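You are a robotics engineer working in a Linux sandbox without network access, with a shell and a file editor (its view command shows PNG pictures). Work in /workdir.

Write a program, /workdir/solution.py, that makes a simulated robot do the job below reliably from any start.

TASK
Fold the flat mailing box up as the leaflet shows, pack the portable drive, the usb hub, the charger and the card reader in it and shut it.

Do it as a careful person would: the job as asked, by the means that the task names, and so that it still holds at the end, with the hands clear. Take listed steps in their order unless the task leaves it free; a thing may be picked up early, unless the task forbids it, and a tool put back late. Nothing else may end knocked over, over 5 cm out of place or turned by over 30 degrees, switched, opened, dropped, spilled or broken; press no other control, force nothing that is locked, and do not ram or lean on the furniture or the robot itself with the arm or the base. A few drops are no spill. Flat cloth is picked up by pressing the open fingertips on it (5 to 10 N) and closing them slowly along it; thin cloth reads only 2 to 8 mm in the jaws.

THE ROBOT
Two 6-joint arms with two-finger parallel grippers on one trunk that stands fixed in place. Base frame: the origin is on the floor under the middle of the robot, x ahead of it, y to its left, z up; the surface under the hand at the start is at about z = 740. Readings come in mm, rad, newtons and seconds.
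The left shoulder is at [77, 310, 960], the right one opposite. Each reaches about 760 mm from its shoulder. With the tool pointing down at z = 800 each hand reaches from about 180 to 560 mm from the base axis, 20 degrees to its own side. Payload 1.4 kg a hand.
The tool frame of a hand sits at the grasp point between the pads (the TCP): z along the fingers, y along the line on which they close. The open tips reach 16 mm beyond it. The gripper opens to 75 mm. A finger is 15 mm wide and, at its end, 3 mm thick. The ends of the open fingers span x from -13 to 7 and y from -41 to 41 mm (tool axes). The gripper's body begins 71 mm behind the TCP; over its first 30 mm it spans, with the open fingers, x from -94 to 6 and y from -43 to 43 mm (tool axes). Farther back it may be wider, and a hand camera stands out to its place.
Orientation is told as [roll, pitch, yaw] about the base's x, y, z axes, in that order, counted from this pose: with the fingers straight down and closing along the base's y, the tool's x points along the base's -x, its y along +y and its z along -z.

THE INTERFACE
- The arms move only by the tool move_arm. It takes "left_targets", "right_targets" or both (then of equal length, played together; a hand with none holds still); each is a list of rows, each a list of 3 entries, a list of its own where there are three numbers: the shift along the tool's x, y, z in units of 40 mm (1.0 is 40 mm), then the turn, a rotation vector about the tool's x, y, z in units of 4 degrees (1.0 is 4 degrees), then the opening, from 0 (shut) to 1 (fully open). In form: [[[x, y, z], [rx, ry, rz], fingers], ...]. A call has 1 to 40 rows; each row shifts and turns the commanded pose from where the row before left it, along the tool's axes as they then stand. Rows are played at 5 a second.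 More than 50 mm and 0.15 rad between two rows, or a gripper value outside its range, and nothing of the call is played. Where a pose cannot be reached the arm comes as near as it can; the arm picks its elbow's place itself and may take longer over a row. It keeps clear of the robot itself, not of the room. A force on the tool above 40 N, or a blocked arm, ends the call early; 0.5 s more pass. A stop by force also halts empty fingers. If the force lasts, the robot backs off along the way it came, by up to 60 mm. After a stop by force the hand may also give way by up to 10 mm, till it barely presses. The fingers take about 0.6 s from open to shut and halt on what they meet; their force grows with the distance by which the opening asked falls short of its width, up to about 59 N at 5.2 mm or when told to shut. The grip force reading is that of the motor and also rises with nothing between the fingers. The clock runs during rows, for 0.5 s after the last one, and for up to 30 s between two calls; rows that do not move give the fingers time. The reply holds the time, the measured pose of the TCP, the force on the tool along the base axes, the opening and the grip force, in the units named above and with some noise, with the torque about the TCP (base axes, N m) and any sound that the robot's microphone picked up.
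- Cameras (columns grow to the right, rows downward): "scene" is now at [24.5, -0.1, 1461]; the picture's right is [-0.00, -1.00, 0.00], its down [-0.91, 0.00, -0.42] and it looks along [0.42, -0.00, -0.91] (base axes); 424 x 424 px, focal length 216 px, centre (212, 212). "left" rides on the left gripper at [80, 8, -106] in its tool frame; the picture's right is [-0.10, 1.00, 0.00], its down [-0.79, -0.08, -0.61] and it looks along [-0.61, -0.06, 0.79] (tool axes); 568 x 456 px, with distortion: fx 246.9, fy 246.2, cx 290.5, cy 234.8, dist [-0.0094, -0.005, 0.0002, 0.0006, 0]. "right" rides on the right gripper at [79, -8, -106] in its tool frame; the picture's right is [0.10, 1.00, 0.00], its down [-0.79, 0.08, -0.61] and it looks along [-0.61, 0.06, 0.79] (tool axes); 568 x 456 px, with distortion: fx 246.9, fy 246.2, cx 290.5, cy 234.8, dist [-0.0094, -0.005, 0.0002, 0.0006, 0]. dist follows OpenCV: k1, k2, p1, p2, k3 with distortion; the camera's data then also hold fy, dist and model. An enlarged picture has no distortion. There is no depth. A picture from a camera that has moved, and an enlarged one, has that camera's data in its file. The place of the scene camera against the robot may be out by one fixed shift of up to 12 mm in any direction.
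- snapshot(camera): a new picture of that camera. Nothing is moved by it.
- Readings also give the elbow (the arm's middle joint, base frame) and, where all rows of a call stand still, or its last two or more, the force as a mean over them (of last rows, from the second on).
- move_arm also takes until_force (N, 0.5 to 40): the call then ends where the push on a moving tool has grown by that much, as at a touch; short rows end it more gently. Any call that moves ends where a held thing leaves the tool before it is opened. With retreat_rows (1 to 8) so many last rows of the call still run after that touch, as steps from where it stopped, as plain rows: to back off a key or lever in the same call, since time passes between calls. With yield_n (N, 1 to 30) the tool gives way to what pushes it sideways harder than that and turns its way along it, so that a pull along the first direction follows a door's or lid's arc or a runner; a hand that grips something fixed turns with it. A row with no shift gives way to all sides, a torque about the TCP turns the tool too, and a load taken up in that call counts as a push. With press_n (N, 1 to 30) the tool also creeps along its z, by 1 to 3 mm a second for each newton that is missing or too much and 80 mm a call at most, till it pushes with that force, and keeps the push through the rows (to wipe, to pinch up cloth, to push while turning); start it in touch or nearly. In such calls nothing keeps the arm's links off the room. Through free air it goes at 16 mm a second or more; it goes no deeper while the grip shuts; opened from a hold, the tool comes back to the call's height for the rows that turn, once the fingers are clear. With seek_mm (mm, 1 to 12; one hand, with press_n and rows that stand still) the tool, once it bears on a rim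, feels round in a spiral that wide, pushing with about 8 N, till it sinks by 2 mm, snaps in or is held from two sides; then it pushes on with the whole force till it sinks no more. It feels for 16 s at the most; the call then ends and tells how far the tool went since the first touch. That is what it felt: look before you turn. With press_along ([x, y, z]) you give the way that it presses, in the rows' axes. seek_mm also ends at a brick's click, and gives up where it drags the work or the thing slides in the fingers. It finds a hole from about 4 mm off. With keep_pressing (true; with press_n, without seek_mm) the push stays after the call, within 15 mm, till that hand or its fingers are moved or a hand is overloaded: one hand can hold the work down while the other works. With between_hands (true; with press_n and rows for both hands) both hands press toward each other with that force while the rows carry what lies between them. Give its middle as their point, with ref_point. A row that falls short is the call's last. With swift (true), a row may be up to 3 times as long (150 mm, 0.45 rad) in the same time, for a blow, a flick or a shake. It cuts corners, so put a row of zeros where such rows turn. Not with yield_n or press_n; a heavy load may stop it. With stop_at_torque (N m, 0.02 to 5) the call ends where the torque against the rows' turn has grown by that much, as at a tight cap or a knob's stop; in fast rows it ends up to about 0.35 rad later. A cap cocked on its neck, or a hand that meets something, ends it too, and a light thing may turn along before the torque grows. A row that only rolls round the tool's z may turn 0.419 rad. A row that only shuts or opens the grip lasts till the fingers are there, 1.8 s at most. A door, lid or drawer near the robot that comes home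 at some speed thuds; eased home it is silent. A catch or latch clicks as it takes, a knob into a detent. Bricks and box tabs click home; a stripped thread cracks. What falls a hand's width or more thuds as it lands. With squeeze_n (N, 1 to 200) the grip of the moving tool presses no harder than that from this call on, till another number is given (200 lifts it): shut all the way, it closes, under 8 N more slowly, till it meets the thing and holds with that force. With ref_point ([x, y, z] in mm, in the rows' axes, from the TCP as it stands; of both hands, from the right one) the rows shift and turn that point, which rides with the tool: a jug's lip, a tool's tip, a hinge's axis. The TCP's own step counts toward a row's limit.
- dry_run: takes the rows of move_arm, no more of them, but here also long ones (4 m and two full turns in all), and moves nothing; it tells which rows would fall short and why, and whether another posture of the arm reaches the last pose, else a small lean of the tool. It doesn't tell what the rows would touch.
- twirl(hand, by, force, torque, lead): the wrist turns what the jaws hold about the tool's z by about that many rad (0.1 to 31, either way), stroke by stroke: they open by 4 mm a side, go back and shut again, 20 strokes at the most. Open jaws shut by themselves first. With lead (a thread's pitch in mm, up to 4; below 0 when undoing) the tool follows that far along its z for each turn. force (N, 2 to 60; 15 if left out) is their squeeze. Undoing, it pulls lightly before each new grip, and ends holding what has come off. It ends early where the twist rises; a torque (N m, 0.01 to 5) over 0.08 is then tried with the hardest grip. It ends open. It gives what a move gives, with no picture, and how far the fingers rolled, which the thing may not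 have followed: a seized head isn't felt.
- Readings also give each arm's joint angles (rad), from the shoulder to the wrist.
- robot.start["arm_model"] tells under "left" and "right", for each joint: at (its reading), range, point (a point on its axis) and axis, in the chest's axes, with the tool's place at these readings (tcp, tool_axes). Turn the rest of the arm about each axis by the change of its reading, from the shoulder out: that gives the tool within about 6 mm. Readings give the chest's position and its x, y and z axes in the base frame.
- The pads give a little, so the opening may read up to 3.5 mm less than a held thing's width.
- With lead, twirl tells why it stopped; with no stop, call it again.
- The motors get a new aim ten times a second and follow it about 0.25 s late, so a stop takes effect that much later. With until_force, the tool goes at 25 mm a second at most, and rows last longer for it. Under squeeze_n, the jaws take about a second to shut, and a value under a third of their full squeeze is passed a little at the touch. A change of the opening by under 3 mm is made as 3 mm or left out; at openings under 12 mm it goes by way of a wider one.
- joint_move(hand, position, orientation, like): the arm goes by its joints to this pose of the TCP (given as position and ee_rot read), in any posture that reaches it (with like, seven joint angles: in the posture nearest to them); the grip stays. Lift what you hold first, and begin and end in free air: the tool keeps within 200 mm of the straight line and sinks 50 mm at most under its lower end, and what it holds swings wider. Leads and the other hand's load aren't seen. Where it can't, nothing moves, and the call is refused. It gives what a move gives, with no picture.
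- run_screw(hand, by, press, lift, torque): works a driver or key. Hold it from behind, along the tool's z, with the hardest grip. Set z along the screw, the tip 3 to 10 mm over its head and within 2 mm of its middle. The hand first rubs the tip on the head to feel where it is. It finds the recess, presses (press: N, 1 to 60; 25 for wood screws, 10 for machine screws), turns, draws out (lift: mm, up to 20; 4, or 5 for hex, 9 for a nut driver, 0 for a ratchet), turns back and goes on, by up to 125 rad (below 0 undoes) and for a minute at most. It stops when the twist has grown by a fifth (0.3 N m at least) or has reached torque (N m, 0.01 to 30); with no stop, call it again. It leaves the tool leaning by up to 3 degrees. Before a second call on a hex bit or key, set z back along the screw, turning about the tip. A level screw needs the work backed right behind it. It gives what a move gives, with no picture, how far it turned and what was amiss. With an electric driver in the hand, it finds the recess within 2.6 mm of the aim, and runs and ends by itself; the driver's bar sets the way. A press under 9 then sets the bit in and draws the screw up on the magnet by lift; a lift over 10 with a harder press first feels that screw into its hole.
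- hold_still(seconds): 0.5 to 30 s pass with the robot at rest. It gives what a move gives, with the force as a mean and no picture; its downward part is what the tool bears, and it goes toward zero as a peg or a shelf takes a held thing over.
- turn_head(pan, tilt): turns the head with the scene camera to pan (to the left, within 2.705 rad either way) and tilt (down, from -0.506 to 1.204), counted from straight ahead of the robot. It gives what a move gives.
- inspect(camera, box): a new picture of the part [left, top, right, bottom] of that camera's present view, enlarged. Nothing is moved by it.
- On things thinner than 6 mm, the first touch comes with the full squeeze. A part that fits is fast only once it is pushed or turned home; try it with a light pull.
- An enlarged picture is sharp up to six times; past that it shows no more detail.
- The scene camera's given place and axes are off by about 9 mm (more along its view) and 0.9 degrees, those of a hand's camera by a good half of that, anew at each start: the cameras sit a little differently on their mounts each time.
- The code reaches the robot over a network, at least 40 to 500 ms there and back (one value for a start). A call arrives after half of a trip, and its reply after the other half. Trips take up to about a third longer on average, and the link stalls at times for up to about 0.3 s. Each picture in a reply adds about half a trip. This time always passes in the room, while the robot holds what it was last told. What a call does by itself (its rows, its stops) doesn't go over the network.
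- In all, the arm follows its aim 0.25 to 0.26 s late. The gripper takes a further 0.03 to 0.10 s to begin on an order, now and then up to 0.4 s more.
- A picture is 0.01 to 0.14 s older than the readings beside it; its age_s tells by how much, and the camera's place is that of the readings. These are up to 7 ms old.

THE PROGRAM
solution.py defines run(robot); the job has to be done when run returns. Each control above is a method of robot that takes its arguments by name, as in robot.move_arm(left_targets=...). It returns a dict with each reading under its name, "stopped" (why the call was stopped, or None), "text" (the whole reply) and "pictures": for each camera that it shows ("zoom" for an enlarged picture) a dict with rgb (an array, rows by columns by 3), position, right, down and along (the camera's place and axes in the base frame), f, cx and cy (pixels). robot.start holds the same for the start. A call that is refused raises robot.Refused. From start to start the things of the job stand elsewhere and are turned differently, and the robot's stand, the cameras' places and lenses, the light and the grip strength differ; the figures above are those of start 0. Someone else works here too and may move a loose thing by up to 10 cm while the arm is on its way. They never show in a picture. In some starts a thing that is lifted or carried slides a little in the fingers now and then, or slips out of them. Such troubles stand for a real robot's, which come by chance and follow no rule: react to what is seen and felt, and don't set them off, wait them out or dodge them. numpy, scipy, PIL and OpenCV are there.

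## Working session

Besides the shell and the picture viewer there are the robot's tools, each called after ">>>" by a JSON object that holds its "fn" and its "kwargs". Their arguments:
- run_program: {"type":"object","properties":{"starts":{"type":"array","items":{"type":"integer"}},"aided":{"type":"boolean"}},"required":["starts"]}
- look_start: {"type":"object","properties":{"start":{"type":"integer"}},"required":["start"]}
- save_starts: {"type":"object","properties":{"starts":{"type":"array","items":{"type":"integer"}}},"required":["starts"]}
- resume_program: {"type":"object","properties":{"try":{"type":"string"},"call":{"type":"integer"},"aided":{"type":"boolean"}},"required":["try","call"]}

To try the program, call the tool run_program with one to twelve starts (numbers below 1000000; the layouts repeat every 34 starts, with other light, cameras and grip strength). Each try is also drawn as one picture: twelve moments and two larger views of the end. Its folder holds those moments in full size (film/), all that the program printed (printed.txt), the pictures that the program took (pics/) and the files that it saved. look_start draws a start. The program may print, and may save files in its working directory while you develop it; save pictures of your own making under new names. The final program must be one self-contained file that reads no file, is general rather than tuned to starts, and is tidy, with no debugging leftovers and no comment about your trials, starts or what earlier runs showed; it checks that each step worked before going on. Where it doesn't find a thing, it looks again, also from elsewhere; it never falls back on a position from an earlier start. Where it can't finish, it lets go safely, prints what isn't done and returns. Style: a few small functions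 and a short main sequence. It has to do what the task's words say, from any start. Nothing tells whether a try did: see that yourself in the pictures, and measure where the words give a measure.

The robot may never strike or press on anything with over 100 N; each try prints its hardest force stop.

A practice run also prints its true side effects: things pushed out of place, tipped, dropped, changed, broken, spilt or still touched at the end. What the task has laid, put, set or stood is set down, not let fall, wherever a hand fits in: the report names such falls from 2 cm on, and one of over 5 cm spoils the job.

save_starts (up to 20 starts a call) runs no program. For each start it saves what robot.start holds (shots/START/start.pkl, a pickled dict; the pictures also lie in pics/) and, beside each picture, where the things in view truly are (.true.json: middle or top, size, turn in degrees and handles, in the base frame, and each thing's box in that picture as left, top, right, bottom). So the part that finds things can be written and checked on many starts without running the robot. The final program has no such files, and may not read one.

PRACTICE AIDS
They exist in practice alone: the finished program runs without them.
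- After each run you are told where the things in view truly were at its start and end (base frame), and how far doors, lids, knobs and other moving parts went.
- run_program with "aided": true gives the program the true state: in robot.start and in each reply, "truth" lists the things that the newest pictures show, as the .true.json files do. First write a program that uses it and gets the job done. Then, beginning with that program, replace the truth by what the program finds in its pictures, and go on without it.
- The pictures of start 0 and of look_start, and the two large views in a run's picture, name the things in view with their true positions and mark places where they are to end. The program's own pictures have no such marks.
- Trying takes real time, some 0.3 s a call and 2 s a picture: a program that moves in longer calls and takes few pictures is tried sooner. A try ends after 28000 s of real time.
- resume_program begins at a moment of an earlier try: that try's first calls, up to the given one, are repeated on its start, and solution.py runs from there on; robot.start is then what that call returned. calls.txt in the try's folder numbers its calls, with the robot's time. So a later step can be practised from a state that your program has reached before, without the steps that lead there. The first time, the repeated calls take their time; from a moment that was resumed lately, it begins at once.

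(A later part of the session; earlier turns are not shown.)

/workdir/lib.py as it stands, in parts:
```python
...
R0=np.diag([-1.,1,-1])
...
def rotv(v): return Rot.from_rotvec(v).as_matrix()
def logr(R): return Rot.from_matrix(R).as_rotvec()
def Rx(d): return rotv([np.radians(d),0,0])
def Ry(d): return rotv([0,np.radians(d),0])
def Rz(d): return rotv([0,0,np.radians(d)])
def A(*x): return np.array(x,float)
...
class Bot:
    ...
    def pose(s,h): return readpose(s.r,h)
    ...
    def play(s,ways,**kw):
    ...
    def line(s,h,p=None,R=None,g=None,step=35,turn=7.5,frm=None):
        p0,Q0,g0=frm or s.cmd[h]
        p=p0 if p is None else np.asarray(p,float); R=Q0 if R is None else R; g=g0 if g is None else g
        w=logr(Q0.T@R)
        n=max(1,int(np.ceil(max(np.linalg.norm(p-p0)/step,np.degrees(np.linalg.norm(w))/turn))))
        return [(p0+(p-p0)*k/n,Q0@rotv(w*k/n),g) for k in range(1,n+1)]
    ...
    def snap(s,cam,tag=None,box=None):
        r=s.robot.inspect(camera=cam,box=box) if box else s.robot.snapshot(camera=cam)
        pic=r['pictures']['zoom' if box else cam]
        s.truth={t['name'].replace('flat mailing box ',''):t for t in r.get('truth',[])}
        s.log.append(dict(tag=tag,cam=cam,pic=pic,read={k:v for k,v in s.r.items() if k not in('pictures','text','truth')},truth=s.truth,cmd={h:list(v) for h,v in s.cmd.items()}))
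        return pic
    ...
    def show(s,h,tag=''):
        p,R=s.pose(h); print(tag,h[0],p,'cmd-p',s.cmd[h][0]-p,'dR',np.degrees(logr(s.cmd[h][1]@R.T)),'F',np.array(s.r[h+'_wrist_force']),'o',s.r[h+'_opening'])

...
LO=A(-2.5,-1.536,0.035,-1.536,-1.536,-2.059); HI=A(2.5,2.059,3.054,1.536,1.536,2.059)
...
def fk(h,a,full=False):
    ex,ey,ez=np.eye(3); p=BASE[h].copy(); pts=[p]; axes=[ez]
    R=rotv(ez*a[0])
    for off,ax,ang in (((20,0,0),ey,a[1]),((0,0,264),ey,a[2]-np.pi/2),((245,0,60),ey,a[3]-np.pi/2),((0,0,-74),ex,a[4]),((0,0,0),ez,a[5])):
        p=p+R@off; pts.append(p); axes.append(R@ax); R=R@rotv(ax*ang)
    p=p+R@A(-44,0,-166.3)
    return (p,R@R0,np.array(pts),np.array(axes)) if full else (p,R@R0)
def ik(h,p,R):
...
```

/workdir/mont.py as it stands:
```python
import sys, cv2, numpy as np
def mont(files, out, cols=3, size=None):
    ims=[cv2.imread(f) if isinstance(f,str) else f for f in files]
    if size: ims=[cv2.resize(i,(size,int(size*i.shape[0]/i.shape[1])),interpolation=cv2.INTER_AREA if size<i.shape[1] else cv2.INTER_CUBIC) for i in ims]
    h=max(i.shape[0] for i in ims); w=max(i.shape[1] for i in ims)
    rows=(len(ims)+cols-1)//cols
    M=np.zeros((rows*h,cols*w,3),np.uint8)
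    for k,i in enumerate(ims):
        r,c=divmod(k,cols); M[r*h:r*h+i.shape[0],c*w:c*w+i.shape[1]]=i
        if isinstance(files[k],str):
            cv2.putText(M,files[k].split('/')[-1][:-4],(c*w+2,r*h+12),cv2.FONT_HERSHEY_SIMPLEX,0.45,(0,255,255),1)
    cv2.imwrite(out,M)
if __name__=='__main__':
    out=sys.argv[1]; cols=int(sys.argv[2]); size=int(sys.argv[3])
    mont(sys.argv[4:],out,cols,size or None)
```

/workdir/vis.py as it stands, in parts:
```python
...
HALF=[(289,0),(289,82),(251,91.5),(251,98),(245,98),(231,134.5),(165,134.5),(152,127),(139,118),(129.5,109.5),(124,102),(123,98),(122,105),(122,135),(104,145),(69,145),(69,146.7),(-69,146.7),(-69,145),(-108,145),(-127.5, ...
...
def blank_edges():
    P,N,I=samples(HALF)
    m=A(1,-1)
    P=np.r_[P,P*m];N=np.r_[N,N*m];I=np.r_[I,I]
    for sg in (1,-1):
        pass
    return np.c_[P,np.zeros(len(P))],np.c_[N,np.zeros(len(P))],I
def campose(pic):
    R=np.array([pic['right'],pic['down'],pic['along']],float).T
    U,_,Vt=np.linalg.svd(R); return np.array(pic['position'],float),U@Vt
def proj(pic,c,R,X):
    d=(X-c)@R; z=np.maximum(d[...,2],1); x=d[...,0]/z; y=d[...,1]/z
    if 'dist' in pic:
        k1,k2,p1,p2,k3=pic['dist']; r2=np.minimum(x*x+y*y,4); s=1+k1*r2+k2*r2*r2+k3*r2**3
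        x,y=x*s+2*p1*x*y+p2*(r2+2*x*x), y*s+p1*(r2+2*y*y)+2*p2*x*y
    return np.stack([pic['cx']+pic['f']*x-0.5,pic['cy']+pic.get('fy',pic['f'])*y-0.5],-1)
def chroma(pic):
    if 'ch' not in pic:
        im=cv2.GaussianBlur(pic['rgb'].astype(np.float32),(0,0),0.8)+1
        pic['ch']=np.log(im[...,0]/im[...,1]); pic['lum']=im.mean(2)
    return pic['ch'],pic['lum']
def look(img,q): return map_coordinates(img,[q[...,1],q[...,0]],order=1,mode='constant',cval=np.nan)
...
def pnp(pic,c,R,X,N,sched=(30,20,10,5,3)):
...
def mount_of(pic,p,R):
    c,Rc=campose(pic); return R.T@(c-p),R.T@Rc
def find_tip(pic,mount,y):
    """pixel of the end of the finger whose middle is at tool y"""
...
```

```bash
cd /workdir; cat > cal.py <<'EOF'
from vis import *
TABLE=740.; THICK=2.6
SIGN={'left':1,'right':-1}; OTHER={'left':'right','right':'left'}
def grav(h,a):
    p,R,pts,axes=fk(h,a,True)
    ms=[(1.4,(pts[1]+pts[2])/2,1),(1.0,(pts[2]+pts[3])/2,2),(0.45,(pts[3]+pts[4])/2,3),(0.4,pts[4]+R[:,2]*10,4),(0.75,p+R@A(-30,0,-95),5)]
    t=np.zeros(6)
    for m,c,j in ms:
        t[:j+1]+=(axes[:j+1]*np.cross(c-pts[:j+1],[0,0,-9.81*m])).sum(1)/1000
    return t
G0=A(0,10,5,0,0,0)
SIG=np.r_[[2,2,2,6,6,6],[30,30,30],[1,1,1],[5,5,6],[.8,.8,.8],[0.01,.15,.3,1,1,1]]
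class Model:
    def __init__(s,h): s.h=h; s.x=np.zeros(24); s.mount0=None
    def true(s,a,x=None,g=None):
        x=s.x if x is None else x; g=grav(s.h,a) if g is None else g
        p,R=fk(s.h,a+np.radians(x[:6]+x[18:]*(g-G0)))
        W=rotv(np.radians(x[9:12])); c=A(400,0,750)
        return c+W@(p-c)+x[6:9],W@R
    def command(s,p,R):
        x=s.x; W=rotv(np.radians(x[9:12])); c=A(400,0,750)
        at,m=ik(s.h,c+W.T@(p-c-x[6:9]),W.T@R)
        a=at-np.radians(x[:6]+x[18:]*(grav(s.h,at)-G0))
        return a,(min((a-LO).min(),(HI-a).min(),a[2]-0.45) if m>-0.2 else m)
    def mount(s,x=None):
        x=s.x if x is None else x
        return s.mount0[0]+x[12:15],rotv(np.radians(x[15:18]))@s.mount0[1]
    def camera(s,a,x=None,g=None):
        p,R=s.true(a,x,g); c,Q=s.mount(x); return p+R@c,R@Q
    def fit(s,views,tips):
        def f(x):
            r=[x/SIG]
            for v in views:
                r.append(((proj(v['pic'],*s.camera(v['a'],x,v['g']),v['X'])-v['q'])*v['n']).sum(1)*np.sqrt(10/len(v['X']))/0.7)
            if tips:
                r.append((proj(views[0]['pic'],*s.mount(x),A([6,-39,16],[6,39,16]))-np.median(tips,0)).ravel()/0.15)
            return np.concatenate(r)
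        s.x=least_squares(f,s.x,x_scale=SIG,max_nfev=12).x
        return f(s.x)
def outline(box):
    P,N,_=blank_edges(); Rb=Rz(box[2]); return P@Rb.T+A(box[0],box[1],TABLE+THICK),N@Rb.T
def find_blank(pic):
    ch,lum=chroma(pic); cell=4
    x,y=np.meshgrid(np.arange(0,950,cell),np.arange(-550,550,cell),indexing='ij')
    q=proj(pic,*campose(pic),np.stack([x,y,0*x+TABLE],-1))
    C=look(ch,q); near=(x>250)&(x<700)&(abs(y)<330)
    table=np.nanpercentile(C[near],30)
    C=np.nan_to_num(np.clip((C-table)/0.1,0,1),nan=0).astype(np.float32)
    poly=np.r_[HALF,A(*HALF)[::-1]*[1,-1]]; best=(-1e9,)
    for yaw in range(-60,61,2):
        m=np.zeros((171,171),np.uint8); cv2.fillPoly(m,[np.int32(np.round((poly@Rz(yaw)[:2,:2].T)[:,::-1]/cell+85))],1)
        ring=cv2.dilate(m,np.ones((11,11)))-m; inner=m-cv2.erode(m,np.ones((11,11)))
        S=cv2.filter2D(C,-1,np.float32(0.5*m/m.sum()+0.5*inner/inner.sum()-ring/ring.sum()),borderType=cv2.BORDER_CONSTANT)
        i=np.unravel_index(S.argmax(),S.shape); best=max(best,(S[i],x[i],y[i],yaw))
    return best[0],A(*best[1:])
def coarse(pic,c,R,X,N):
    """turn the camera so that the outline lies on the card's edges"""
    ch,lum=chroma(pic); ch=cv2.GaussianBlur(ch,(0,0),2); ch=np.where(cv2.erode(lum,np.ones((5,5)))>50,ch,np.nan); best=(-1,R)
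    for roll in range(-9,10,3):
      for a in np.arange(-13,13.1,1.3):
        Qs=[R@rotv(np.radians([a,b,roll])) for b in np.arange(-13,13.1,1.3)]
        d=np.array([look(ch,proj(pic,c,Q,(X-9*N)[::3]))-look(ch,proj(pic,c,Q,(X+9*N)[::3])) for Q in Qs])
        sc=np.nansum(np.where(d<0.2,np.clip(d,-0.05,0.1),0),1)
        if sc.max()>best[0]: best=(sc.max(),Qs[sc.argmax()])
    return best[1]
def jway(b,h,a1,g=None,rate=0.075):
    a0,_=ik(h,*b.cmd[h][:2]); g=b.cmd[h][2] if g is None else g
    n=int(np.abs(a1-a0).max()/rate)+1
    while True:
        w=[(*fk(h,a0+(a1-a0)*k/n),g) for k in range(0,n+1)]
        if all(np.linalg.norm(u[0]-v[0])<45 and np.linalg.norm(logr(u[1].T@v[1]))<0.14 for u,v in zip(w,w[1:])): return w[1:]
        n+=1
def park_joints(h): return ik(h,A(250,SIGN[h]*390,985),Rz(SIGN[h]*20)@R0)[0]
def view(b,M,h,box,first):
    pic=b.snap(h,tag='cal'); a=ik(h,*b.pose(h))[0]
    if M.mount0 is None: M.mount0=mount_of(pic,*b.pose(h))
    X,N=outline(box); c,R=M.camera(a)
    if first: R=coarse(pic,c,R,X,N)
    cam,ok,res,tgt,n=pnp(pic,c,R,X,N,(20,12,6,3))
    idx=np.nonzero(ok)[0][abs(res)<1.2]
    tips=[find_tip(pic,M.mount0,y) for y in (-39,39)]
    return dict(pic=pic,a=a,g=grav(h,a),X=X[idx],q=tgt[idx],n=n[idx],cam=cam,good=len(idx)>90 and len(idx)>0.8*ok.sum(),tips=None if tips[0] is None or tips[1] is None else np.array(tips))
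def locate(b):
    b.play({h:jway(b,h,park_joints(h),1) for h in SIGN})
    b.robot.turn_head(pan=0,tilt=1.0)
    pic=b.snap('scene',tag='start'); sc,box=find_blank(pic)
    X,N=outline(box); q=proj(pic,*campose(pic),X); lo,hi=q.min(0),q.max(0); r=(hi-lo).max()/2+10; m=(lo+hi)/2
    z=b.snap('scene',tag='blank',box=[int(m[0]-r),int(m[1]-r),int(m[0]+r),int(m[1]+r)])
    c0,Q0=campose(z)
    (c,Q),ok,res,tgt,n=pnp(z,c0,Q0,X,N,(10,6,3))
    f=lambda x:((proj(z,c0,Q0,outline(x)[0][ok])-tgt[ok])*n[ok]).sum(1)
    box=least_squares(f,box,loss='cauchy').x
    (c,Q),ok,res,tgt,n=pnp(z,c0,Q0,*outline(box),(6,3))
    print('blank',round(sc,2),box,ok.sum(),np.median(abs(res)).round(2),c-c0,np.degrees(logr(Q@Q0.T)))
    return box,(c-c0,Q@Q0.T)
EOF
cat > solution.py <<'EOF'
import sys; sys.path.insert(0,'/workdir')
from cal import *
def run(robot):
    b=Bot(robot)
    box,sc=locate(b)
    rng=np.random.default_rng(2); out={'box':box}
    for h in ('right','left'):
        M=Model(h); V=[]; sg=SIGN[h]; poses=[]
        X,N=outline(box)
        while len(poses)<22:
            k=len(poses)
            p=A(box[0],box[1],0)+Rz(box[2])@A(rng.uniform(-60,120),rng.uniform(-110,110),rng.uniform(820,880))
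            R=Rz(rng.uniform(-110,110)-sg*30)@Ry(rng.uniform(-25,30))@Rx(rng.uniform(-30,30))@R0
            a,m=ik(h,p,R); c=p+R@A(80,0,-106)
            if m<0.2 or c[0]<220 or p[0]<290: continue
            d=(X-c)@R@Ry(-37); vis=(d[:,2]>0)&(abs(d[:,1]/d[:,2])<1.0)&(d[:,0]/d[:,2]>-0.25)&(d[:,0]/d[:,2]<0.85)
            if vis.sum()<(230 if k==0 else 170): continue
            poses.append(a)
        poses=poses[:1]+sorted(poses[1:],key=lambda a:a[5])
        for k in (3,10,17):
            for s in (1,-1): poses+=[('via',poses[k]+s*0.05),poses[k]]
        for k,a in enumerate(poses):
            if isinstance(a,tuple): b.play({h:jway(b,h,a[1])}); continue
            w=jway(b,h,a); b.play({h:w+w[-1:]*2})
            v=view(b,M,h,box,len(V)<2); v['k']=k; v['acmd']=a
            if v['good']:
                V.append(v)
                if len(V)<5: M.fit(V,[v['tips'] for v in V if v['tips'] is not None])
            else: print('bad',k,len(v['X']))
        b.play({h:jway(b,h,park_joints(h))})
        out[h]=(V,M.mount0)
    pickle.dump(out,open('cal.pkl','wb'))
EOF
```

```text
(no output)
```

>>> {"fn": "run_program", "kwargs": {"starts": [0,9]}}

```text
start 0: the program ran to its end; ended at 225 s after 130 calls; force stops 0; side effects: none; picture: runs/007_start0/film.png
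truly, at the start (base frame, mm): flat mailing box middle [350.0, -32.0, 741.0], turned -90.0 degrees; portable drive middle [295.0, 263.0, 748.0], turned -107.0 degrees; flat mailing box inside top [352.0, -32.0, 743.0], turned -90.0 degrees; usb hub middle [529.0, 177.0, 749.0], turned -27.0 degrees; charger middle [278.0, -281.0, 750.0], turned 28.0 degrees; card reader middle [498.0, -258.0, 748.0], turned -143.0 degrees; key brush middle [245.0, 445.0, 781.0], turned -90.0 degrees; lens pen middle [245.0, 505.0, 773.0], turned -90.0 degrees; flat mailing box right side middle [350.0, -156.0, 741.0], turned to 0.0 degrees (shut 90.0, open 0.0); flat mailing box right front ear middle [253.0, -156.0, 741.0], turned to -0.0 degrees (shut 90.0, open 0.0); air bulb middle [245.0, 385.0, 784.0], turned -90.0 degrees; flat mailing box front wall middle [256.0, -32.0, 741.0], turned to -0.0 degrees (shut 90.0, open 0.0); flat mailing box wall top middle [230.0, -32.0, 741.0], turned to -0.0 degrees (shut 90.0, open 0.0); flat mailing box inner wall middle [205.0, -32.0, 741.0], turned to 0.0 degrees (shut 90.0, open 0.0); flat mailing box right back ear middle [444.0, -156.0, 741.0], turned to 0.0 degrees (shut 90.0, open 0.0); flat mailing box back wall middle [445.0, -32.0, 741.0], turned to -0.0 degrees (shut 90.0, open 0.0)
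truly, at the end (base frame, mm): flat mailing box middle [350.0, -32.0, 741.0], turned -90.0 degrees; portable drive middle [295.0, 263.0, 748.0], turned -107.0 degrees; flat mailing box inside top [352.0, -32.0, 743.0], turned -90.0 degrees; usb hub middle [529.0, 177.0, 749.0], turned -27.0 degrees; charger middle [278.0, -281.0, 750.0], turned 28.0 degrees; card reader middle [498.0, -258.0, 748.0], turned -143.0 degrees; key brush middle [245.0, 445.0, 781.0], turned -90.0 degrees; air bulb middle [245.0, 385.0, 784.0], turned -90.0 degrees; lens pen middle [245.0, 505.0, 773.0], turned -90.0 degrees; purple cloth middle [446.0, 296.0, 760.0], its own corners [[392.0, 222.0, 742.0], [460.0, 269.0, 741.0], [571.0, 291.0, 741.0], [341.0, 377.0, 741.0]], 31% lying open; flat mailing box right front ear middle [253.0, -156.0, 741.0], turned to -0.0 degrees (shut 90.0, open 0.0); kit tray middle [426.0, 540.0, 753.0], turned -90.0 degrees; flat mailing box right side middle [350.0, -156.0, 741.0], turned to 0.0 degrees (shut 90.0, open 0.0); flat mailing box right back ear middle [444.0, -156.0, 741.0], turned to 0.0 degrees (shut 90.0, open 0.0); flat mailing box left front ear middle [254.0, 92.0, 741.0], turned to -0.0 degrees (shut 90.0, open 0.0); flat mailing box left side middle [351.0, 92.0, 741.0], turned to 0.0 degrees (shut 90.0, open 0.0)
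truly, parts that move: flat mailing box right side turns from 90 (shut) to 0 (open) degrees: 0 at the start, 0 to 0 on the way, 0 at the end; flat mailing box right front ear turns from 90 (shut) to 0 (open) degrees: -0 at the start, -0 to -0 on the way, -0 at the end; flat mailing box front wall turns from 90 (shut) to 0 (open) degrees: -0 at the start, -0 to -0 on the way, -0 at the end; flat mailing box wall top turns from 90 (shut) to 0 (open) degrees: -0 at the start, -0 to -0 on the way, -0 at the end; flat mailing box inner wall turns from 90 (shut) to 0 (open) degrees: 0 at the start, 0 to 0 on the way, 0 at the end; flat mailing box right back ear turns from 90 (shut) to 0 (open) degrees: 0 at the start, 0 to 0 on the way, 0 at the end; flat mailing box back wall turns from 90 (shut) to 0 (open) degrees: -0 at the start, -0 to -0 on the way, -0 at the end; flat mailing box left front ear turns from 90 (shut) to 0 (open) degrees: -0 at the start, -0 to -0 on the way, -0 at the end
blank 0.82 [371.  -32.2   0.2] 337 0.22 [-1.1 -2.3 -0.7] [ 0.2 -0.1  0. ]

start 9: the program ran to its end; ended at 239 s after 131 calls; force stops 0; side effects: none; picture: runs/007_start9/film.png
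truly, at the start (base frame, mm): flat mailing box middle [419.0, 22.0, 741.0], turned -120.0 degrees; portable drive middle [367.0, 247.0, 748.0], turned -98.0 degrees; flat mailing box inside top [420.0, 21.0, 743.0], turned -120.0 degrees; usb hub middle [573.0, 193.0, 749.0], turned -77.0 degrees; charger middle [293.0, -268.0, 750.0], turned -20.0 degrees; card reader middle [467.0, -271.0, 748.0], turned -17.0 degrees; key brush middle [295.0, 495.0, 781.0], turned -90.0 degrees; air bulb middle [295.0, 435.0, 784.0], turned -90.0 degrees; lens pen middle [295.0, 555.0, 773.0], turned -90.0 degrees; flat mailing box right side middle [357.0, -86.0, 741.0], turned to 0.0 degrees (shut 90.0, open 0.0); flat mailing box right front ear middle [273.0, -38.0, 741.0], turned to -0.0 degrees (shut 90.0, open 0.0); flat mailing box right back ear middle [439.0, -132.0, 741.0], turned to 0.0 degrees (shut 90.0, open 0.0); flat mailing box front wall middle [337.0, 69.0, 741.0], turned to -0.0 degrees (shut 90.0, open 0.0); flat mailing box wall top middle [314.0, 82.0, 741.0], turned to -0.0 degrees (shut 90.0, open 0.0); flat mailing box right lid wing middle [524.0, -169.0, 741.0], turned to 0.0 degrees (shut 90.0, open 0.0); flat mailing box back wall middle [501.0, -24.0, 741.0], turned to -0.0 degrees (shut 90.0, open 0.0)
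truly, at the end (base frame, mm): flat mailing box middle [419.0, 22.0, 741.0], turned -120.0 degrees; portable drive middle [367.0, 247.0, 748.0], turned -98.0 degrees; flat mailing box inside top [420.0, 21.0, 743.0], turned -120.0 degrees; usb hub middle [573.0, 193.0, 749.0], turned -77.0 degrees; charger middle [293.0, -268.0, 750.0], turned -20.0 degrees; card reader middle [467.0, -271.0, 748.0], turned -17.0 degrees; air bulb middle [295.0, 435.0, 784.0], turned -90.0 degrees; key brush middle [295.0, 495.0, 781.0], turned -90.0 degrees; lens pen middle [295.0, 555.0, 773.0], turned -90.0 degrees; purple cloth middle [496.0, 346.0, 760.0], its own corners [[442.0, 272.0, 742.0], [510.0, 319.0, 741.0], [621.0, 341.0, 741.0], [391.0, 427.0, 741.0]], 31% lying open; flat mailing box left front ear middle [396.0, 178.0, 741.0], turned to -0.0 degrees (shut 90.0, open 0.0); flat mailing box inner wall middle [292.0, 94.0, 741.0], turned to 0.0 degrees (shut 90.0, open 0.0); flat mailing box wall top middle [314.0, 82.0, 741.0], turned to -0.0 degrees (shut 90.0, open 0.0); supply tester middle [220.0, -710.0, 751.0], turned -176.0 degrees; kit tray middle [476.0, 590.0, 753.0], turned -90.0 degrees; flat mailing box right back ear middle [439.0, -132.0, 741.0], turned to 0.0 degrees (shut 90.0, open 0.0)
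truly, parts that move: flat mailing box right side turns from 90 (shut) to 0 (open) degrees: 0 at the start, 0 to 0 on the way, 0 at the end; flat mailing box right front ear turns from 90 (shut) to 0 (open) degrees: -0 at the start, -0 to -0 on the way, -0 at the end; flat mailing box right back ear turns from 90 (shut) to 0 (open) degrees: 0 at the start, 0 to 0 on the way, 0 at the end; flat mailing box front wall turns from 90 (shut) to 0 (open) degrees: -0 at the start, -0 to -0 on the way, -0 at the end; flat mailing box wall top turns from 90 (shut) to 0 (open) degrees: -0 at the start, -0 to -0 on the way, -0 at the end; flat mailing box right lid wing turns from 90 (shut) to 0 (open) degrees: 0 at the start, 0 to 0 on the way, 0 at the end; flat mailing box back wall turns from 90 (shut) to 0 (open) degrees: -0 at the start, -0 to -0 on the way, -0 at the end; flat mailing box left front ear turns from 90 (shut) to 0 (open) degrees: -0 at the start, -0 to -0 on the way, -0 at the end
blank 0.78 [422.   11.5 -29.3] 341 0.19 [-5.  -6.1 12.4] [0.6 0.1 0. ]
bad 11 148
```

```bash
cd /workdir; cat > t4.py <<'EOF'
from cal import *
import time
np.set_printoptions(precision=1,suppress=True)
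for s in (0,9):
  D=pickle.load(open(f'runs/007_start{s}/cal.pkl','rb'))
  for h in ('right','left'):
    V,m0=D[h]; M=Model(h); M.mount0=m0; tips=[v['tips'] for v in V if v['tips'] is not None]
    t=time.time(); r=M.fit(V,tips); 
    print(s,h,'off',M.x[:6],'base',M.x[6:12],'mount',M.x[12:18],'flex',M.x[18:].round(2)*10,'tip',r[-4:]*.15)
    mc,mQ=M.mount(); E=[]
    for v in V:
        p,R=M.true(v['a']); c,Q=v['cam']; Rt=Q@mQ.T; pt=c-Rt@mc
        e=np.r_[pt-p,np.degrees(logr(Rt@R.T))]; E.append(e)
        if s==0 and h=='left': print('  ',v['k'],np.degrees(v['a']).round(0),'lag',np.degrees(v['acmd']-v['a']),e)
        elif v['k']>21: print('  ',v['k'],'lag',np.degrees(v['acmd']-v['a']),e)
    print('   rms',np.sqrt(np.mean(np.square(E),0)))
EOF
python3 t4.py
```

```text
0 right off [-0.2  0.6  0.7 -1.3  0.6  0.8] base [23.2  1.7  7.1 -0.1 -0.6  0.1] mount [-3.7 -4.4 -1.5  0.3 -0.7  0.3] flex [ 0.   0.3  0.1  4.1 14.4  6. ] tip [-0.4 -0.1  0.6 -0.2]
   23 lag [ 0.1 -0.9 -0.7 -0.1 -0.6 -0.6] [-1.2  0.1 -0.2  0.3  0.2  0.5]
   25 lag [ 0.3  1.3 -0.9  1.4 -0.   0.1] [ 0.9 -1.6  0.9  0.4  0.1  0.1]
   27 lag [-0.1 -1.1  0.1 -0.2 -0.3 -0.3] [-0.7 -0.1 -0.4 -0.   0.2  0.2]
   29 lag [0.2 0.7 0.7 0.1 0.1 0.1] [ 0.6 -1.6  0.4  0.1 -0.  -0.1]
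   31 lag [-0.2 -0.4 -0.7 -0.2 -0.3 -0.4] [-1.3  1.6 -0.5 -0.  -0.1  0. ]
   33 lag [0.1 0.6 0.5 0.  0.4 0.2] [-0.3 -0.1  0.8 -0.2 -0.3 -0.3]
   rms [0.9 1.2 0.7 0.3 0.1 0.2]
0 left off [ 0.3  0.7  0.4 -7.9 -0.9  4. ] base [-7.   3.3 10.6 -0.1 -1.5  0.1] mount [ 4.4  0.5 -3.7 -0.1  0.   0.3] flex [ 0.   1.1 -1.7  3.4  9.2 28.3] tip [-0.9 -0.3  0.6 -0.1]
   0 [-45.  43.  67.  61.   4.   2.] lag [-0.1  0.7 -0.2 -0.8  0.3  0.4] [-0.6  1.3  0.5 -0.2  0.1 -0.2]
   1 [-58.  19. 131.   4.  28. -92.] lag [-0.4 -0.2  0.1 -0.5  0.8  0. ] [ 0.   0.4  1.1  0.1 -0.   0.4]
   2 [-38.  21. 115.  31. -13. -89.] lag [ 0.  -0.4 -0.5  0.2 -0.2  0.2] [-0.2 -1.6  1.5  0.6 -0.2 -0.1]
   3 [-42.  21. 116.  19.   6. -58.] lag [-0.2  0.5  0.2 -0.4  0.4  0.5] [ 0.7 -0.7 -0.7  0.1 -0.   0.3]
   4 [-52.  26. 115.  24.  21. -57.] lag [-0.   0.7 -0.6  0.7  0.3  0.2] [-0.2 -0.   0.6  0.1  0.1  0.2]
   5 [-61.  22. 111.  27.  20. -55.] lag [ 0.3 -0.8  0.   0.2 -0.1 -0.1] [ 2.4 -1.4  1.1  0.6  0.4  0.1]
   6 [-47.  34.  90.  45.  19. -38.] lag [ 0.4  0.9 -0.7  0.  -0.4 -0. ] [ 0.4 -0.7 -0.8 -0.2 -0.1 -0.2]
   7 [-60.  36.  95.  35.  22. -14.] lag [-0.   1.  -0.1 -0.2  0.4  0.2] [ 1.7  0.9  0.6 -0.2  0.3  0. ]
   8 [-40.  20. 111.  34.  -9. -12.] lag [ 0.3 -0.6  0.2 -0.1 -0.3  0.2] [ 1.6 -1.2 -1.1 -0.1  0.1 -0.1]
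   9 [-32.  32.  88.  40.  -5. -11.] lag [ 0.   0.9 -0.7  0.4  0.5  0.3] [-0.1 -0.8 -0.8  0.  -0.  -0. ]
   10 [-34.  38.  84.  35. -21.  13.] lag [-0.3  0.8 -0.9 -0.3 -0.1  0.5] [ 0.5  0.6 -0.2 -0.1 -0.2  0.2]
   11 [-27.  32.  94.  25. -11.  27.] lag [ 0.1 -0.7 -0.   0.   0.3  0.2] [-0.3  0.1 -0.6 -0.1 -0.  -0.2]
   12 [-53.  50.  65.  62.  22.  37.] lag [-0.2  1.1 -0.9  0.5  0.6  0.5] [ 1.7  1.7  0.7 -0.4  0.3 -0.1]
   13 [-24.  38.  99.  49. -30.  38.] lag [ 0.2 -0.5  0.1 -0.3 -0.5 -0.3] [-0.5 -1.4  2.9  0.7 -0.2 -0.2]
   14 [-16.  44.  81.  40. -28.  55.] lag [ 0.1  0.3 -0.3 -0.2  0.5  0.2] [-1.6  0.3 -1.6 -0.2 -0.5 -0.2]
   15 [-20.  19. 129.  11. -26.  73.] lag [-0.3 -0.5  0.3 -0.3  0.4  0.6] [ 0.5  1.   0.4  0.1 -0.2  0.2]
   16 [-53.  27. 106.  20.  19.  83.] lag [ 0.1  0.8 -0.7  0.3  0.2  0.2] [ 1.4  2.7  0.6 -0.7  0.1 -0. ]
   17 [-33.   8. 132.  11.  -2.  92.] lag [ 0.1 -0.5  0.2 -0.2 -0.1  0.2] [ 0.7  0.8 -0.8 -0.3 -0.  -0.1]
   18 [-21.  39.  85.  51. -19.  93.] lag [ 0.2  0.5 -0.1 -0.3 -0.5 -0. ] [-1.4  0.5 -1.  -0.1 -0.5 -0.2]
   19 [-33.   5. 135.  15.  -1.  93.] lag [-0.1 -0.4  0.5 -0.6  0.3  0. ] [ 0.5  1.2 -0.3 -0.2  0.1  0.2]
   20 [-60.  46.  74.  51.  24.  95.] lag [-0.2  1.  -0.7  0.2  0.7  0.2] [-4.   3.3  3.8 -1.2 -0.  -0.2]
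   21 [-58.  48.  72.  48.  22. 103.] lag [ 0.2  0.7  0.4 -0.8 -0.3  0.2] [-2.3  2.1  2.6 -0.9 -0.  -0.4]
   23 [-42.  22. 118.  18.   6. -58.] lag [-0.4 -0.3 -1.2  0.4  0.2 -0.1] [ 0.6 -0.3 -0.5  0.2 -0.1  0.3]
   25 [-42.  21. 116.  19.   6. -58.] lag [0.2 0.6 0.1 0.1 0.4 0.5] [-0.5 -1.9 -0.6 -0.1 -0.1 -0. ]
   27 [-34.  40.  84.  35. -21.  13.] lag [-0.2 -0.8 -0.6 -0.1 -0.4 -0.4] [ 0.9  1.7  0.2 -0.1 -0.1  0.2]
   29 [-35.  38.  83.  35. -21.  13.] lag [0.1 0.9 0.1 0.4 0.2 0.5] [-0.3 -0.9 -0.  -0.2 -0.1 -0. ]
   31 [-33.   7. 132.  12.  -2.  92.] lag [ 0.  -0.  -0.7 -0.7 -0.3 -0.5] [ 1.3  1.7 -0.3 -0.1  0.1  0.3]
   33 [-33.   6. 132.  11.  -2.  92.] lag [0.5 0.9 0.1 0.  0.1 0.2] [ 0.4  1.1 -1.8 -0.5 -0.  -0.2]
   rms [1.3 1.4 1.3 0.4 0.2 0.2]
9 right off [-0.3 -0.6  1.4  0.3  0.8  3.9] base [13.5 -8.3 -0.6 -0.8 -0.2  0. ] mount [-1.   1.7  6.8 -0.2 -0.4 -0.5] flex [ 0.   0.6  0.8  2.2  5.1 15.4] tip [-0.4 -0.1  0.6 -0.2]
   23 lag [-0.2 -1.3 -0.7 -0.3 -0.3  0. ] [-1.8 -1.4  0.5  0.5  0.   0.5]
   25 lag [ 0.1  0.6  0.6 -0.1  0.4  0.3] [ 1.4 -2.9  1.   0.5 -0.1 -0.1]
   27 lag [-0.1 -0.3 -0.8 -0.2 -0.2 -0.3] [-0.4  0.3 -0.8  0.2 -0.1  0.2]
   29 lag [ 0.3  0.8 -0.3  0.7  0.2  0.1] [ 1.  -0.8  0.3  0.2 -0.2 -0.1]
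   31 lag [-0.1 -0.2 -0.8 -0.5 -0.3 -0.5] [-0.9  1.6  0.6 -0.5  0.1  0.3]
   33 lag [0.1 0.6 0.  0.7 0.4 0.4] [-1.7  0.7 -0.5  0.1 -0.5 -0.5]
   rms [0.9 1.4 0.7 0.3 0.2 0.2]
9 left off [-0.  -0.2  1.1  0.2  0.1 -1.5] base [ 12.5 -14.5   1.6   0.1  -1.1   0. ] mount [-0.  -4.4  5.2  0.2 -0.4  0.3] flex [-0.   1.  -1.6  5.1  9.  20.3] tip [-0.9 -0.3  0.7 -0.2]
   23 lag [-0.4 -0.5 -1.5  0.6 -0.  -0.1] [-1.3  1.5  0.1  0.4 -0.2  0.2]
   25 lag [ 0.1  1.1 -0.2  0.5  0.6  0.3] [-1.8 -1.   1.2  0.1 -0.2 -0.2]
   27 lag [-0.4 -0.6 -0.7 -0.2 -0.1  0.2] [ 1.2  0.1  0.   0.2 -0.   0.3]
   29 lag [ 0.1  0.7 -0.3  0.5  0.4  0.5] [-0.3 -1.4  0.8  0.1  0.  -0.2]
   31 lag [-0.3 -0.4 -1.1  0.1 -0.1 -0.3] [ 1.   0.4 -0.  -0.   0.2 -0. ]
   33 lag [ 0.2  1.2 -0.6  1.1  0.2  0.4] [ 0.3 -1.1  0.9 -0.1  0.2 -0.3]
   rms [1.  1.1 0.5 0.2 0.2 0.2]
```

```bash
cd /workdir; sed -i 's/A(\[6,-39,16\],\[6,39,16\])/A([6,-38.6,16],[6,38.6,16])/' cal.py; cat > t4.py <<'EOF'
from cal import *
for s in (0,9):
  D=pickle.load(open(f'runs/007_start{s}/cal.pkl','rb')); out={'box':D['box']}
  for h in ('right','left'):
    V,m0=D[h]; M=Model(h); M.mount0=m0; M.fit(V,[v['tips'] for v in V if v['tips'] is not None]); out[h]=M
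  pickle.dump(out,open(f'cal{s}.pkl','wb'))
EOF
python3 t4.py
cat > ex.py <<'EOF'
from cal import *
BAND=np.radians([0.25,0.7,0.5,0.35,0.35,0.3])
TIP=A(0,0,16)
class Rig(Bot):
    """poses are those of the fingertip, in the box frame (u ahead, v left, w up from the table)"""
    def __init__(s,robot,cal):
        super().__init__(robot); D=pickle.load(open(cal,'rb'))
        s.box=D['box'].copy(); s.M={h:D[h] for h in SIGN}; s.fric={h:np.zeros(6) for h in SIGN}
        s.aim={h:(*s.tip(h),s.cmd[h][2]) for h in SIGN}; s.last={h:ik(h,*s.pose(h))[0] for h in SIGN}
        s.T={}
    def frame(s): return A(s.box[0],s.box[1],TABLE),Rz(s.box[2])
    def tip(s,h):
        p,R=s.M[h].true(ik(h,*s.pose(h))[0]); o,B=s.frame()
        return B.T@(p+R@TIP-o),B.T@R
    def solve(s,h,p,R):
        o,B=s.frame(); return s.M[h].command(o+B@(p-R@TIP),B@R)
    def seg(s,h,p=None,R=None,g=None,step=30,turn=6,frm=None):
        return s.line(h,p,R,g,step,turn,frm or s.aim[h])
    def path(s,h,*pts,step=30,turn=6):
        w=[s.aim[h]]
        for q in pts:
            q=q if isinstance(q,tuple) else (q,)
            w+=s.seg(h,*q,step=step,turn=turn,frm=w[-1])
        return w[1:]
    def run(s,ways,comp=1,**kw):
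        out={}
        for h,w in ways.items():
            o=[]
            for p,R,g in w:
                a,m=s.solve(h,p,R)
                if m<0.02: raise RuntimeError(f'{h} cannot reach {p} {np.degrees(a)}')
                s.fric[h]=np.clip(s.fric[h]+4*(a-s.last[h]),-BAND,BAND); s.last[h]=a
                o.append((*fk(h,a+comp*s.fric[h]),g))
            out[h]=o; s.aim[h]=w[-1]
        r=s.play(out,**kw)
        if r['stopped']:
            for h in ways: s.aim[h]=(*s.tip(h),s.aim[h][2]); s.last[h]=ik(h,*s.pose(h))[0]; s.fric[h]=np.zeros(6)
        return r
    def move(s,h,*pts,step=30,turn=6,**kw): return s.run({h:s.path(h,*pts,step=step,turn=turn)},**kw)
    def jmove(s,**tg):
        ways={}
        for h,(p,R,g) in tg.items():
            a,m=s.solve(h,A(*p),R)
            if m<0.02: raise RuntimeError(f'{h} cannot reach {p} {np.degrees(a)}')
            ways[h]=jway(s,h,a,g); s.aim[h]=(A(*p),R,g); s.last[h]=a; s.fric[h]=np.zeros(6)
        return s.play(ways)
    def park(s,*hs):
        s.play({h:jway(s,h,park_joints(h)) for h in hs})
        for h in hs: s.aim[h]=(*s.tip(h),s.cmd[h][2]); s.last[h]=park_joints(h); s.fric[h]=np.zeros(6)
    def ang(s):
        T={t['name'].replace('flat mailing box ',''):t for t in s.r.get('truth',[])}; s.T=T
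        sh=lambda n:''.join(w[0] for w in n.split()).upper()
        o=' '.join(f"{sh(n)}={t['now']:.0f}" for n,t in sorted(T.items()) if 'now' in t and abs(t['now'])>0.6)
        t=T.get('flat mailing box')
        return o+(f" | {t['centre'][0]:.0f},{t['centre'][1]:.0f},{t['centre'][2]:.0f} y{t['yaw']+90:.0f} t{t['tilt']}" if t else '')
    def say(s,h,tag=''):
        p,R=s.tip(h); o,B=s.frame(); snd=[f'{k}:{v}' for k,v in s.r.items() if 'sound' in k or 'hear' in k]
        print(tag,h[0],p,'lag',s.aim[h][0]-p,'F',(B.T@s.r[h+'_wrist_force']).round(),s.ang(),*snd)
    def top(s,tag=None,c=(20,0,20),r=62):
        if not hasattr(s,'scam'): s.scam=s.snap('scene')
        o,B=s.frame(); q=proj(s.scam,*campose(s.scam),o+B@A(*c))
        return s.snap('scene',tag,[int(q[0]-r),int(q[1]-r),int(q[0]+r),int(q[1]+r)])
def ori(yaw=0,pitch=0,roll=0): return Rz(yaw)@Ry(pitch)@Rx(roll)@R0
EOF
cat > solution.py <<'EOF'
import sys; sys.path.insert(0,'/workdir')
from ex import *
def run(robot):
    b=Rig(robot,'/workdir/cal0.pkl')
    robot.turn_head(pan=0,tilt=1.0)
    RL=ori(0,0,-15); RR=ori(0,0,10)
    b.jmove(left=((20,50,60),RL,0),right=((0,-158,60),RR,0))
    b.top()
    b.move('left',A(20,50,12),step=15); b.say('left')
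    for z in (6,3,0,-3,-6,-10): b.move('left',A(20,50,z)); b.say('left')
    b.move('right',A(0,-158,12),step=15); b.say('right')
    for z in (6,3,0,-3): b.move('right',A(0,-158,z)); b.say('right')
    b.snap('right')
    for v in (-154,-150,-146,-142,-138): b.move('right',A(0,v,-2)); b.say('right')
    b.snap('right')
    for a in (2,6,10,15,20,30,45,60,75,90):
        b.move('right',A(0,-101.5-37*np.cos(np.radians(a)),37*np.sin(np.radians(a))),step=4); b.say('right',a)
        if a in (15,45,90): b.snap('right')
    b.top()
    b.move('right',A(0,-160,37),step=8); b.say('right','off')
    b.r=robot.hold_still(seconds=3); b.say('right','3s')
    b.top()
EOF
```

```text
(no output)
```

>>> {"fn": "run_program", "kwargs": {"starts": [0], "aided": true}}

```text
start 0: the program ran to its end; ended at 41 s after 40 calls; force stops 0; side effects: parcel is still touched; picture: runs/008_start0/film.png
truly, at the start (base frame, mm): flat mailing box middle [350.0, -32.0, 741.0], turned -90.0 degrees; portable drive middle [295.0, 263.0, 748.0], turned -107.0 degrees; flat mailing box inside top [352.0, -32.0, 743.0], turned -90.0 degrees; usb hub middle [529.0, 177.0, 749.0], turned -27.0 degrees; charger middle [278.0, -281.0, 750.0], turned 28.0 degrees; card reader middle [498.0, -258.0, 748.0], turned -143.0 degrees; key brush middle [245.0, 445.0, 781.0], turned -90.0 degrees; lens pen middle [245.0, 505.0, 773.0], turned -90.0 degrees; flat mailing box right side middle [350.0, -156.0, 741.0], turned to 0.0 degrees (shut 90.0, open 0.0); flat mailing box right front ear middle [253.0, -156.0, 741.0], turned to -0.0 degrees (shut 90.0, open 0.0); air bulb middle [245.0, 385.0, 784.0], turned -90.0 degrees; flat mailing box front wall middle [256.0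, -32.0, 741.0], turned to -0.0 degrees (shut 90.0, open 0.0); flat mailing box wall top middle [230.0, -32.0, 741.0], turned to -0.0 degrees (shut 90.0, open 0.0); flat mailing box inner wall middle [205.0, -32.0, 741.0], turned to 0.0 degrees (shut 90.0, open 0.0); flat mailing box right back ear middle [444.0, -156.0, 741.0], turned to 0.0 degrees (shut 90.0, open 0.0); flat mailing box back wall middle [445.0, -32.0, 741.0], turned to -0.0 degrees (shut 90.0, open 0.0)
truly, at the end (base frame, mm): flat mailing box middle [350.0, -32.0, 741.0], turned -90.0 degrees; portable drive middle [295.0, 263.0, 748.0], turned -107.0 degrees; flat mailing box inside top [352.0, -32.0, 743.0], turned -90.0 degrees; usb hub middle [529.0, 177.0, 749.0], turned -27.0 degrees; charger middle [278.0, -281.0, 750.0], turned 28.0 degrees; card reader middle [498.0, -258.0, 748.0], turned -143.0 degrees; flat mailing box right side middle [350.0, -157.0, 742.0], turned to 1.4 degrees (shut 90.0, open 0.0); flat mailing box left side middle [351.0, 92.0, 741.0], turned to 0.0 degrees (shut 90.0, open 0.0); flat mailing box back wall middle [445.0, -33.0, 741.0], turned to 0.0 degrees (shut 90.0, open 0.0); flat mailing box left back ear middle [444.0, 91.0, 741.0], turned to 0.0 degrees (shut 90.0, open 0.0); flat mailing box right front ear middle [253.0, -156.0, 742.0], turned to -0.0 degrees (shut 90.0, open 0.0); flat mailing box right back ear middle [444.0, -157.0, 742.0], turned to 0.0 degrees (shut 90.0, open 0.0); flat mailing box front wall middle [256.0, -32.0, 741.0], turned to -0.0 degrees (shut 90.0, open 0.0); flat mailing box left front ear middle [254.0, 92.0, 742.0], turned to -0.0 degrees (shut 90.0, open 0.0); flat mailing box wall top middle [230.0, -32.0, 742.0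], turned to -0.0 degrees (shut 90.0, open 0.0); flat mailing box inner wall middle [205.0, -32.0, 742.0], turned to -0.0 degrees (shut 90.0, open 0.0)
truly, parts that move: flat mailing box right side turns from 90 (shut) to 0 (open) degrees: 0 at the start, 0 to 1.4 on the way, 1.4 at the end; flat mailing box right front ear turns from 90 (shut) to 0 (open) degrees: -0 at the start, -0 to -0 on the way, -0 at the end; flat mailing box front wall turns from 90 (shut) to 0 (open) degrees: -0 at the start, -0 to -0 on the way, -0 at the end; flat mailing box wall top turns from 90 (shut) to 0 (open) degrees: -0 at the start, -0 to -0 on the way, -0 at the end; flat mailing box inner wall turns from 90 (shut) to 0 (open) degrees: 0 at the start, 0 to 0 on the way, -0 at the end; flat mailing box right back ear turns from 90 (shut) to 0 (open) degrees: 0 at the start, 0 to 0 on the way, 0 at the end; flat mailing box back wall turns from 90 (shut) to 0 (open) degrees: -0 at the start, -0 to -0 on the way, 0 at the end; flat mailing box left side turns from 90 (shut) to 0 (open) degrees: 0 at the start, 0 to 0 on the way, 0 at the end
 l [18.2 50.4 11.1] lag [ 1.8 -0.4  0.9] F [ 0. -0.  1.]  | 350,-32,741 y0 t0
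 l [17.9 50.5  4.8] lag [ 2.1 -0.5  1.2] F [0. 0. 1.]  | 350,-32,741 y0 t0
 l [17.9 50.6  2.9] lag [ 2.1 -0.6  0.1] F [1. 1. 2.]  | 350,-32,741 y0 t0
 l [17.9 50.4  3. ] lag [ 2.1 -0.4 -3. ] F [0. 1. 2.]  | 350,-32,741 y0 t0
 l [18.3 50.8  2.8] lag [ 1.7 -0.8 -5.8] F [-2.  1.  4.]  | 350,-32,741 y0 t0
 l [17.9 50.5  2.9] lag [ 2.1 -0.5 -8.9] F [0. 2. 6.]  | 350,-32,741 y0 t0
 l [18.  50.3  2.8] lag [  2.   -0.3 -12.8] F [-2.  3.  8.]  | 350,-32,741 y0 t0
 r [  -1.2 -157.3   11.5] lag [ 1.2 -0.7  0.5] F [-0.  0.  1.]  | 350,-32,741 y0 t0
 r [  -2.4 -158.1    4.5] lag [2.4 0.1 1.5] F [-0.  0.  0.]  | 350,-32,741 y0 t0
 r [  -2.7 -158.3    1.8] lag [2.7 0.3 1.2] F [-0. -0.  3.]  | 350,-32,741 y0 t0
 r [  -2.7 -158.2    1.7] lag [ 2.7  0.2 -1.7] F [ 0. -0.  3.]  | 350,-32,741 y0 t0
 r [  -2.8 -157.9    1.5] lag [ 2.8 -0.1 -4.5] F [-0. -1.  7.]  | 350,-32,741 y0 t0
 r [  -2.8 -156.     1.8] lag [ 2.8  2.  -3.8] F [-1. -2.  4.]  | 350,-32,741 y0 t0
 r [  -2.9 -155.6    1.7] lag [ 2.9  5.6 -3.7] F [-3. -2.  4.]  | 350,-32,741 y0 t0
 r [  -2.8 -155.5    1.5] lag [ 2.8  9.5 -3.5] F [-2. -4.  4.]  | 350,-32,741 y0 t0
 r [  -2.8 -155.2    1.6] lag [ 2.8 13.2 -3.6] F [-2. -4.  5.]  | 350,-32,741 y0 t0
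 r [  -2.5 -153.3    1.5] lag [ 2.5 15.3 -3.5] F [-2. -5.  5.]  | 350,-32,741 y0 t0
2 r [  -0.4 -146.5    2.4] lag [ 0.4  8.  -1.1] F [ 1. -1.  0.]  | 350,-32,741 y0 t0
6 r [  -0.4 -146.4    2.5] lag [0.4 8.1 1.4] F [-0. -2. -2.]  | 350,-32,741 y0 t0
10 r [  -0.5 -146.     4.1] lag [0.5 8.1 2.3] F [ 1. -3. -2.] RS=1 | 350,-32,741 y0 t0
15 r [  -0.1 -141.     9. ] lag [0.1 3.8 0.6] F [-0. -0. -1.] RS=1 | 350,-32,741 y0 t0
20 r [  -0.2 -137.9   11.5] lag [0.2 1.6 1.2] F [ 0.  1. -1.] RS=1 | 350,-32,741 y0 t0
30 r [  -0.4 -135.3   18.1] lag [0.4 1.8 0.4] F [1. 0. 0.] RS=1 | 350,-32,741 y0 t0
45 r [  -0.4 -129.1   24.8] lag [0.4 1.5 1.4] F [ 0. -0.  0.] RS=1 | 350,-32,741 y0 t0
60 r [   0.1 -121.6   30. ] lag [-0.1  1.6  2. ] F [ 1.  1. -1.] RS=1 | 350,-32,741 y0 t0
75 r [  -0.1 -112.3   35.1] lag [0.1 1.2 0.6] F [-1. -1. -1.] RS=1 | 350,-32,741 y0 t0
90 r [  -0.4 -101.9   36.9] lag [0.4 0.4 0.1] F [-1. -0.  0.] RS=1 | 350,-32,741 y0 t0
off r [  -5.1 -160.6   37. ] lag [5.1 0.6 0. ] F [-0.  1. -0.] RS=1 | 350,-32,741 y0 t0
3s r [  -4.8 -160.5   37.2] lag [ 4.8  0.5 -0.2] F [-0.  1. -1.] RS=1 | 350,-32,741 y0 t0
```

```bash
cd /workdir; d=$(ls -d runs/* | tail -1); head -20 $d/printed.txt; python3 mont.py tmp/a.png 4 420 $(ls $d/pics/*.png | tail -n +5)
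```

```text
 l [18.2 50.4 11.1] lag [ 1.8 -0.4  0.9] F [ 0. -0.  1.]  | 350,-32,741 y0 t0
 l [17.9 50.5  4.8] lag [ 2.1 -0.5  1.2] F [0. 0. 1.]  | 350,-32,741 y0 t0
 l [17.9 50.6  2.9] lag [ 2.1 -0.6  0.1] F [1. 1. 2.]  | 350,-32,741 y0 t0
 l [17.9 50.4  3. ] lag [ 2.1 -0.4 -3. ] F [0. 1. 2.]  | 350,-32,741 y0 t0
 l [18.3 50.8  2.8] lag [ 1.7 -0.8 -5.8] F [-2.  1.  4.]  | 350,-32,741 y0 t0
 l [17.9 50.5  2.9] lag [ 2.1 -0.5 -8.9] F [0. 2. 6.]  | 350,-32,741 y0 t0
 l [18.  50.3  2.8] lag [  2.   -0.3 -12.8] F [-2.  3.  8.]  | 350,-32,741 y0 t0
 r [  -1.2 -157.3   11.5] lag [ 1.2 -0.7  0.5] F [-0.  0.  1.]  | 350,-32,741 y0 t0
 r [  -2.4 -158.1    4.5] lag [2.4 0.1 1.5] F [-0.  0.  0.]  | 350,-32,741 y0 t0
 r [  -2.7 -158.3    1.8] lag [2.7 0.3 1.2] F [-0. -0.  3.]  | 350,-32,741 y0 t0
 r [  -2.7 -158.2    1.7] lag [ 2.7  0.2 -1.7] F [ 0. -0.  3.]  | 350,-32,741 y0 t0
 r [  -2.8 -157.9    1.5] lag [ 2.8 -0.1 -4.5] F [-0. -1.  7.]  | 350,-32,741 y0 t0
 r [  -2.8 -156.     1.8] lag [ 2.8  2.  -3.8] F [-1. -2.  4.]  | 350,-32,741 y0 t0
 r [  -2.9 -155.6    1.7] lag [ 2.9  5.6 -3.7] F [-3. -2.  4.]  | 350,-32,741 y0 t0
 r [  -2.8 -155.5    1.5] lag [ 2.8  9.5 -3.5] F [-2. -4.  4.]  | 350,-32,741 y0 t0
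 r [  -2.8 -155.2    1.6] lag [ 2.8 13.2 -3.6] F [-2. -4.  5.]  | 350,-32,741 y0 t0
 r [  -2.5 -153.3    1.5] lag [ 2.5 15.3 -3.5] F [-2. -5.  5.]  | 350,-32,741 y0 t0
2 r [  -0.4 -146.5    2.4] lag [ 0.4  8.  -1.1] F [ 1. -1.  0.]  | 350,-32,741 y0 t0
6 r [  -0.4 -146.4    2.5] lag [0.4 8.1 1.4] F [-0. -2. -2.]  | 350,-32,741 y0 t0
10 r [  -0.5 -146.     4.1] lag [0.5 8.1 2.3] F [ 1. -3. -2.] RS=1 | 350,-32,741 y0 t0
```

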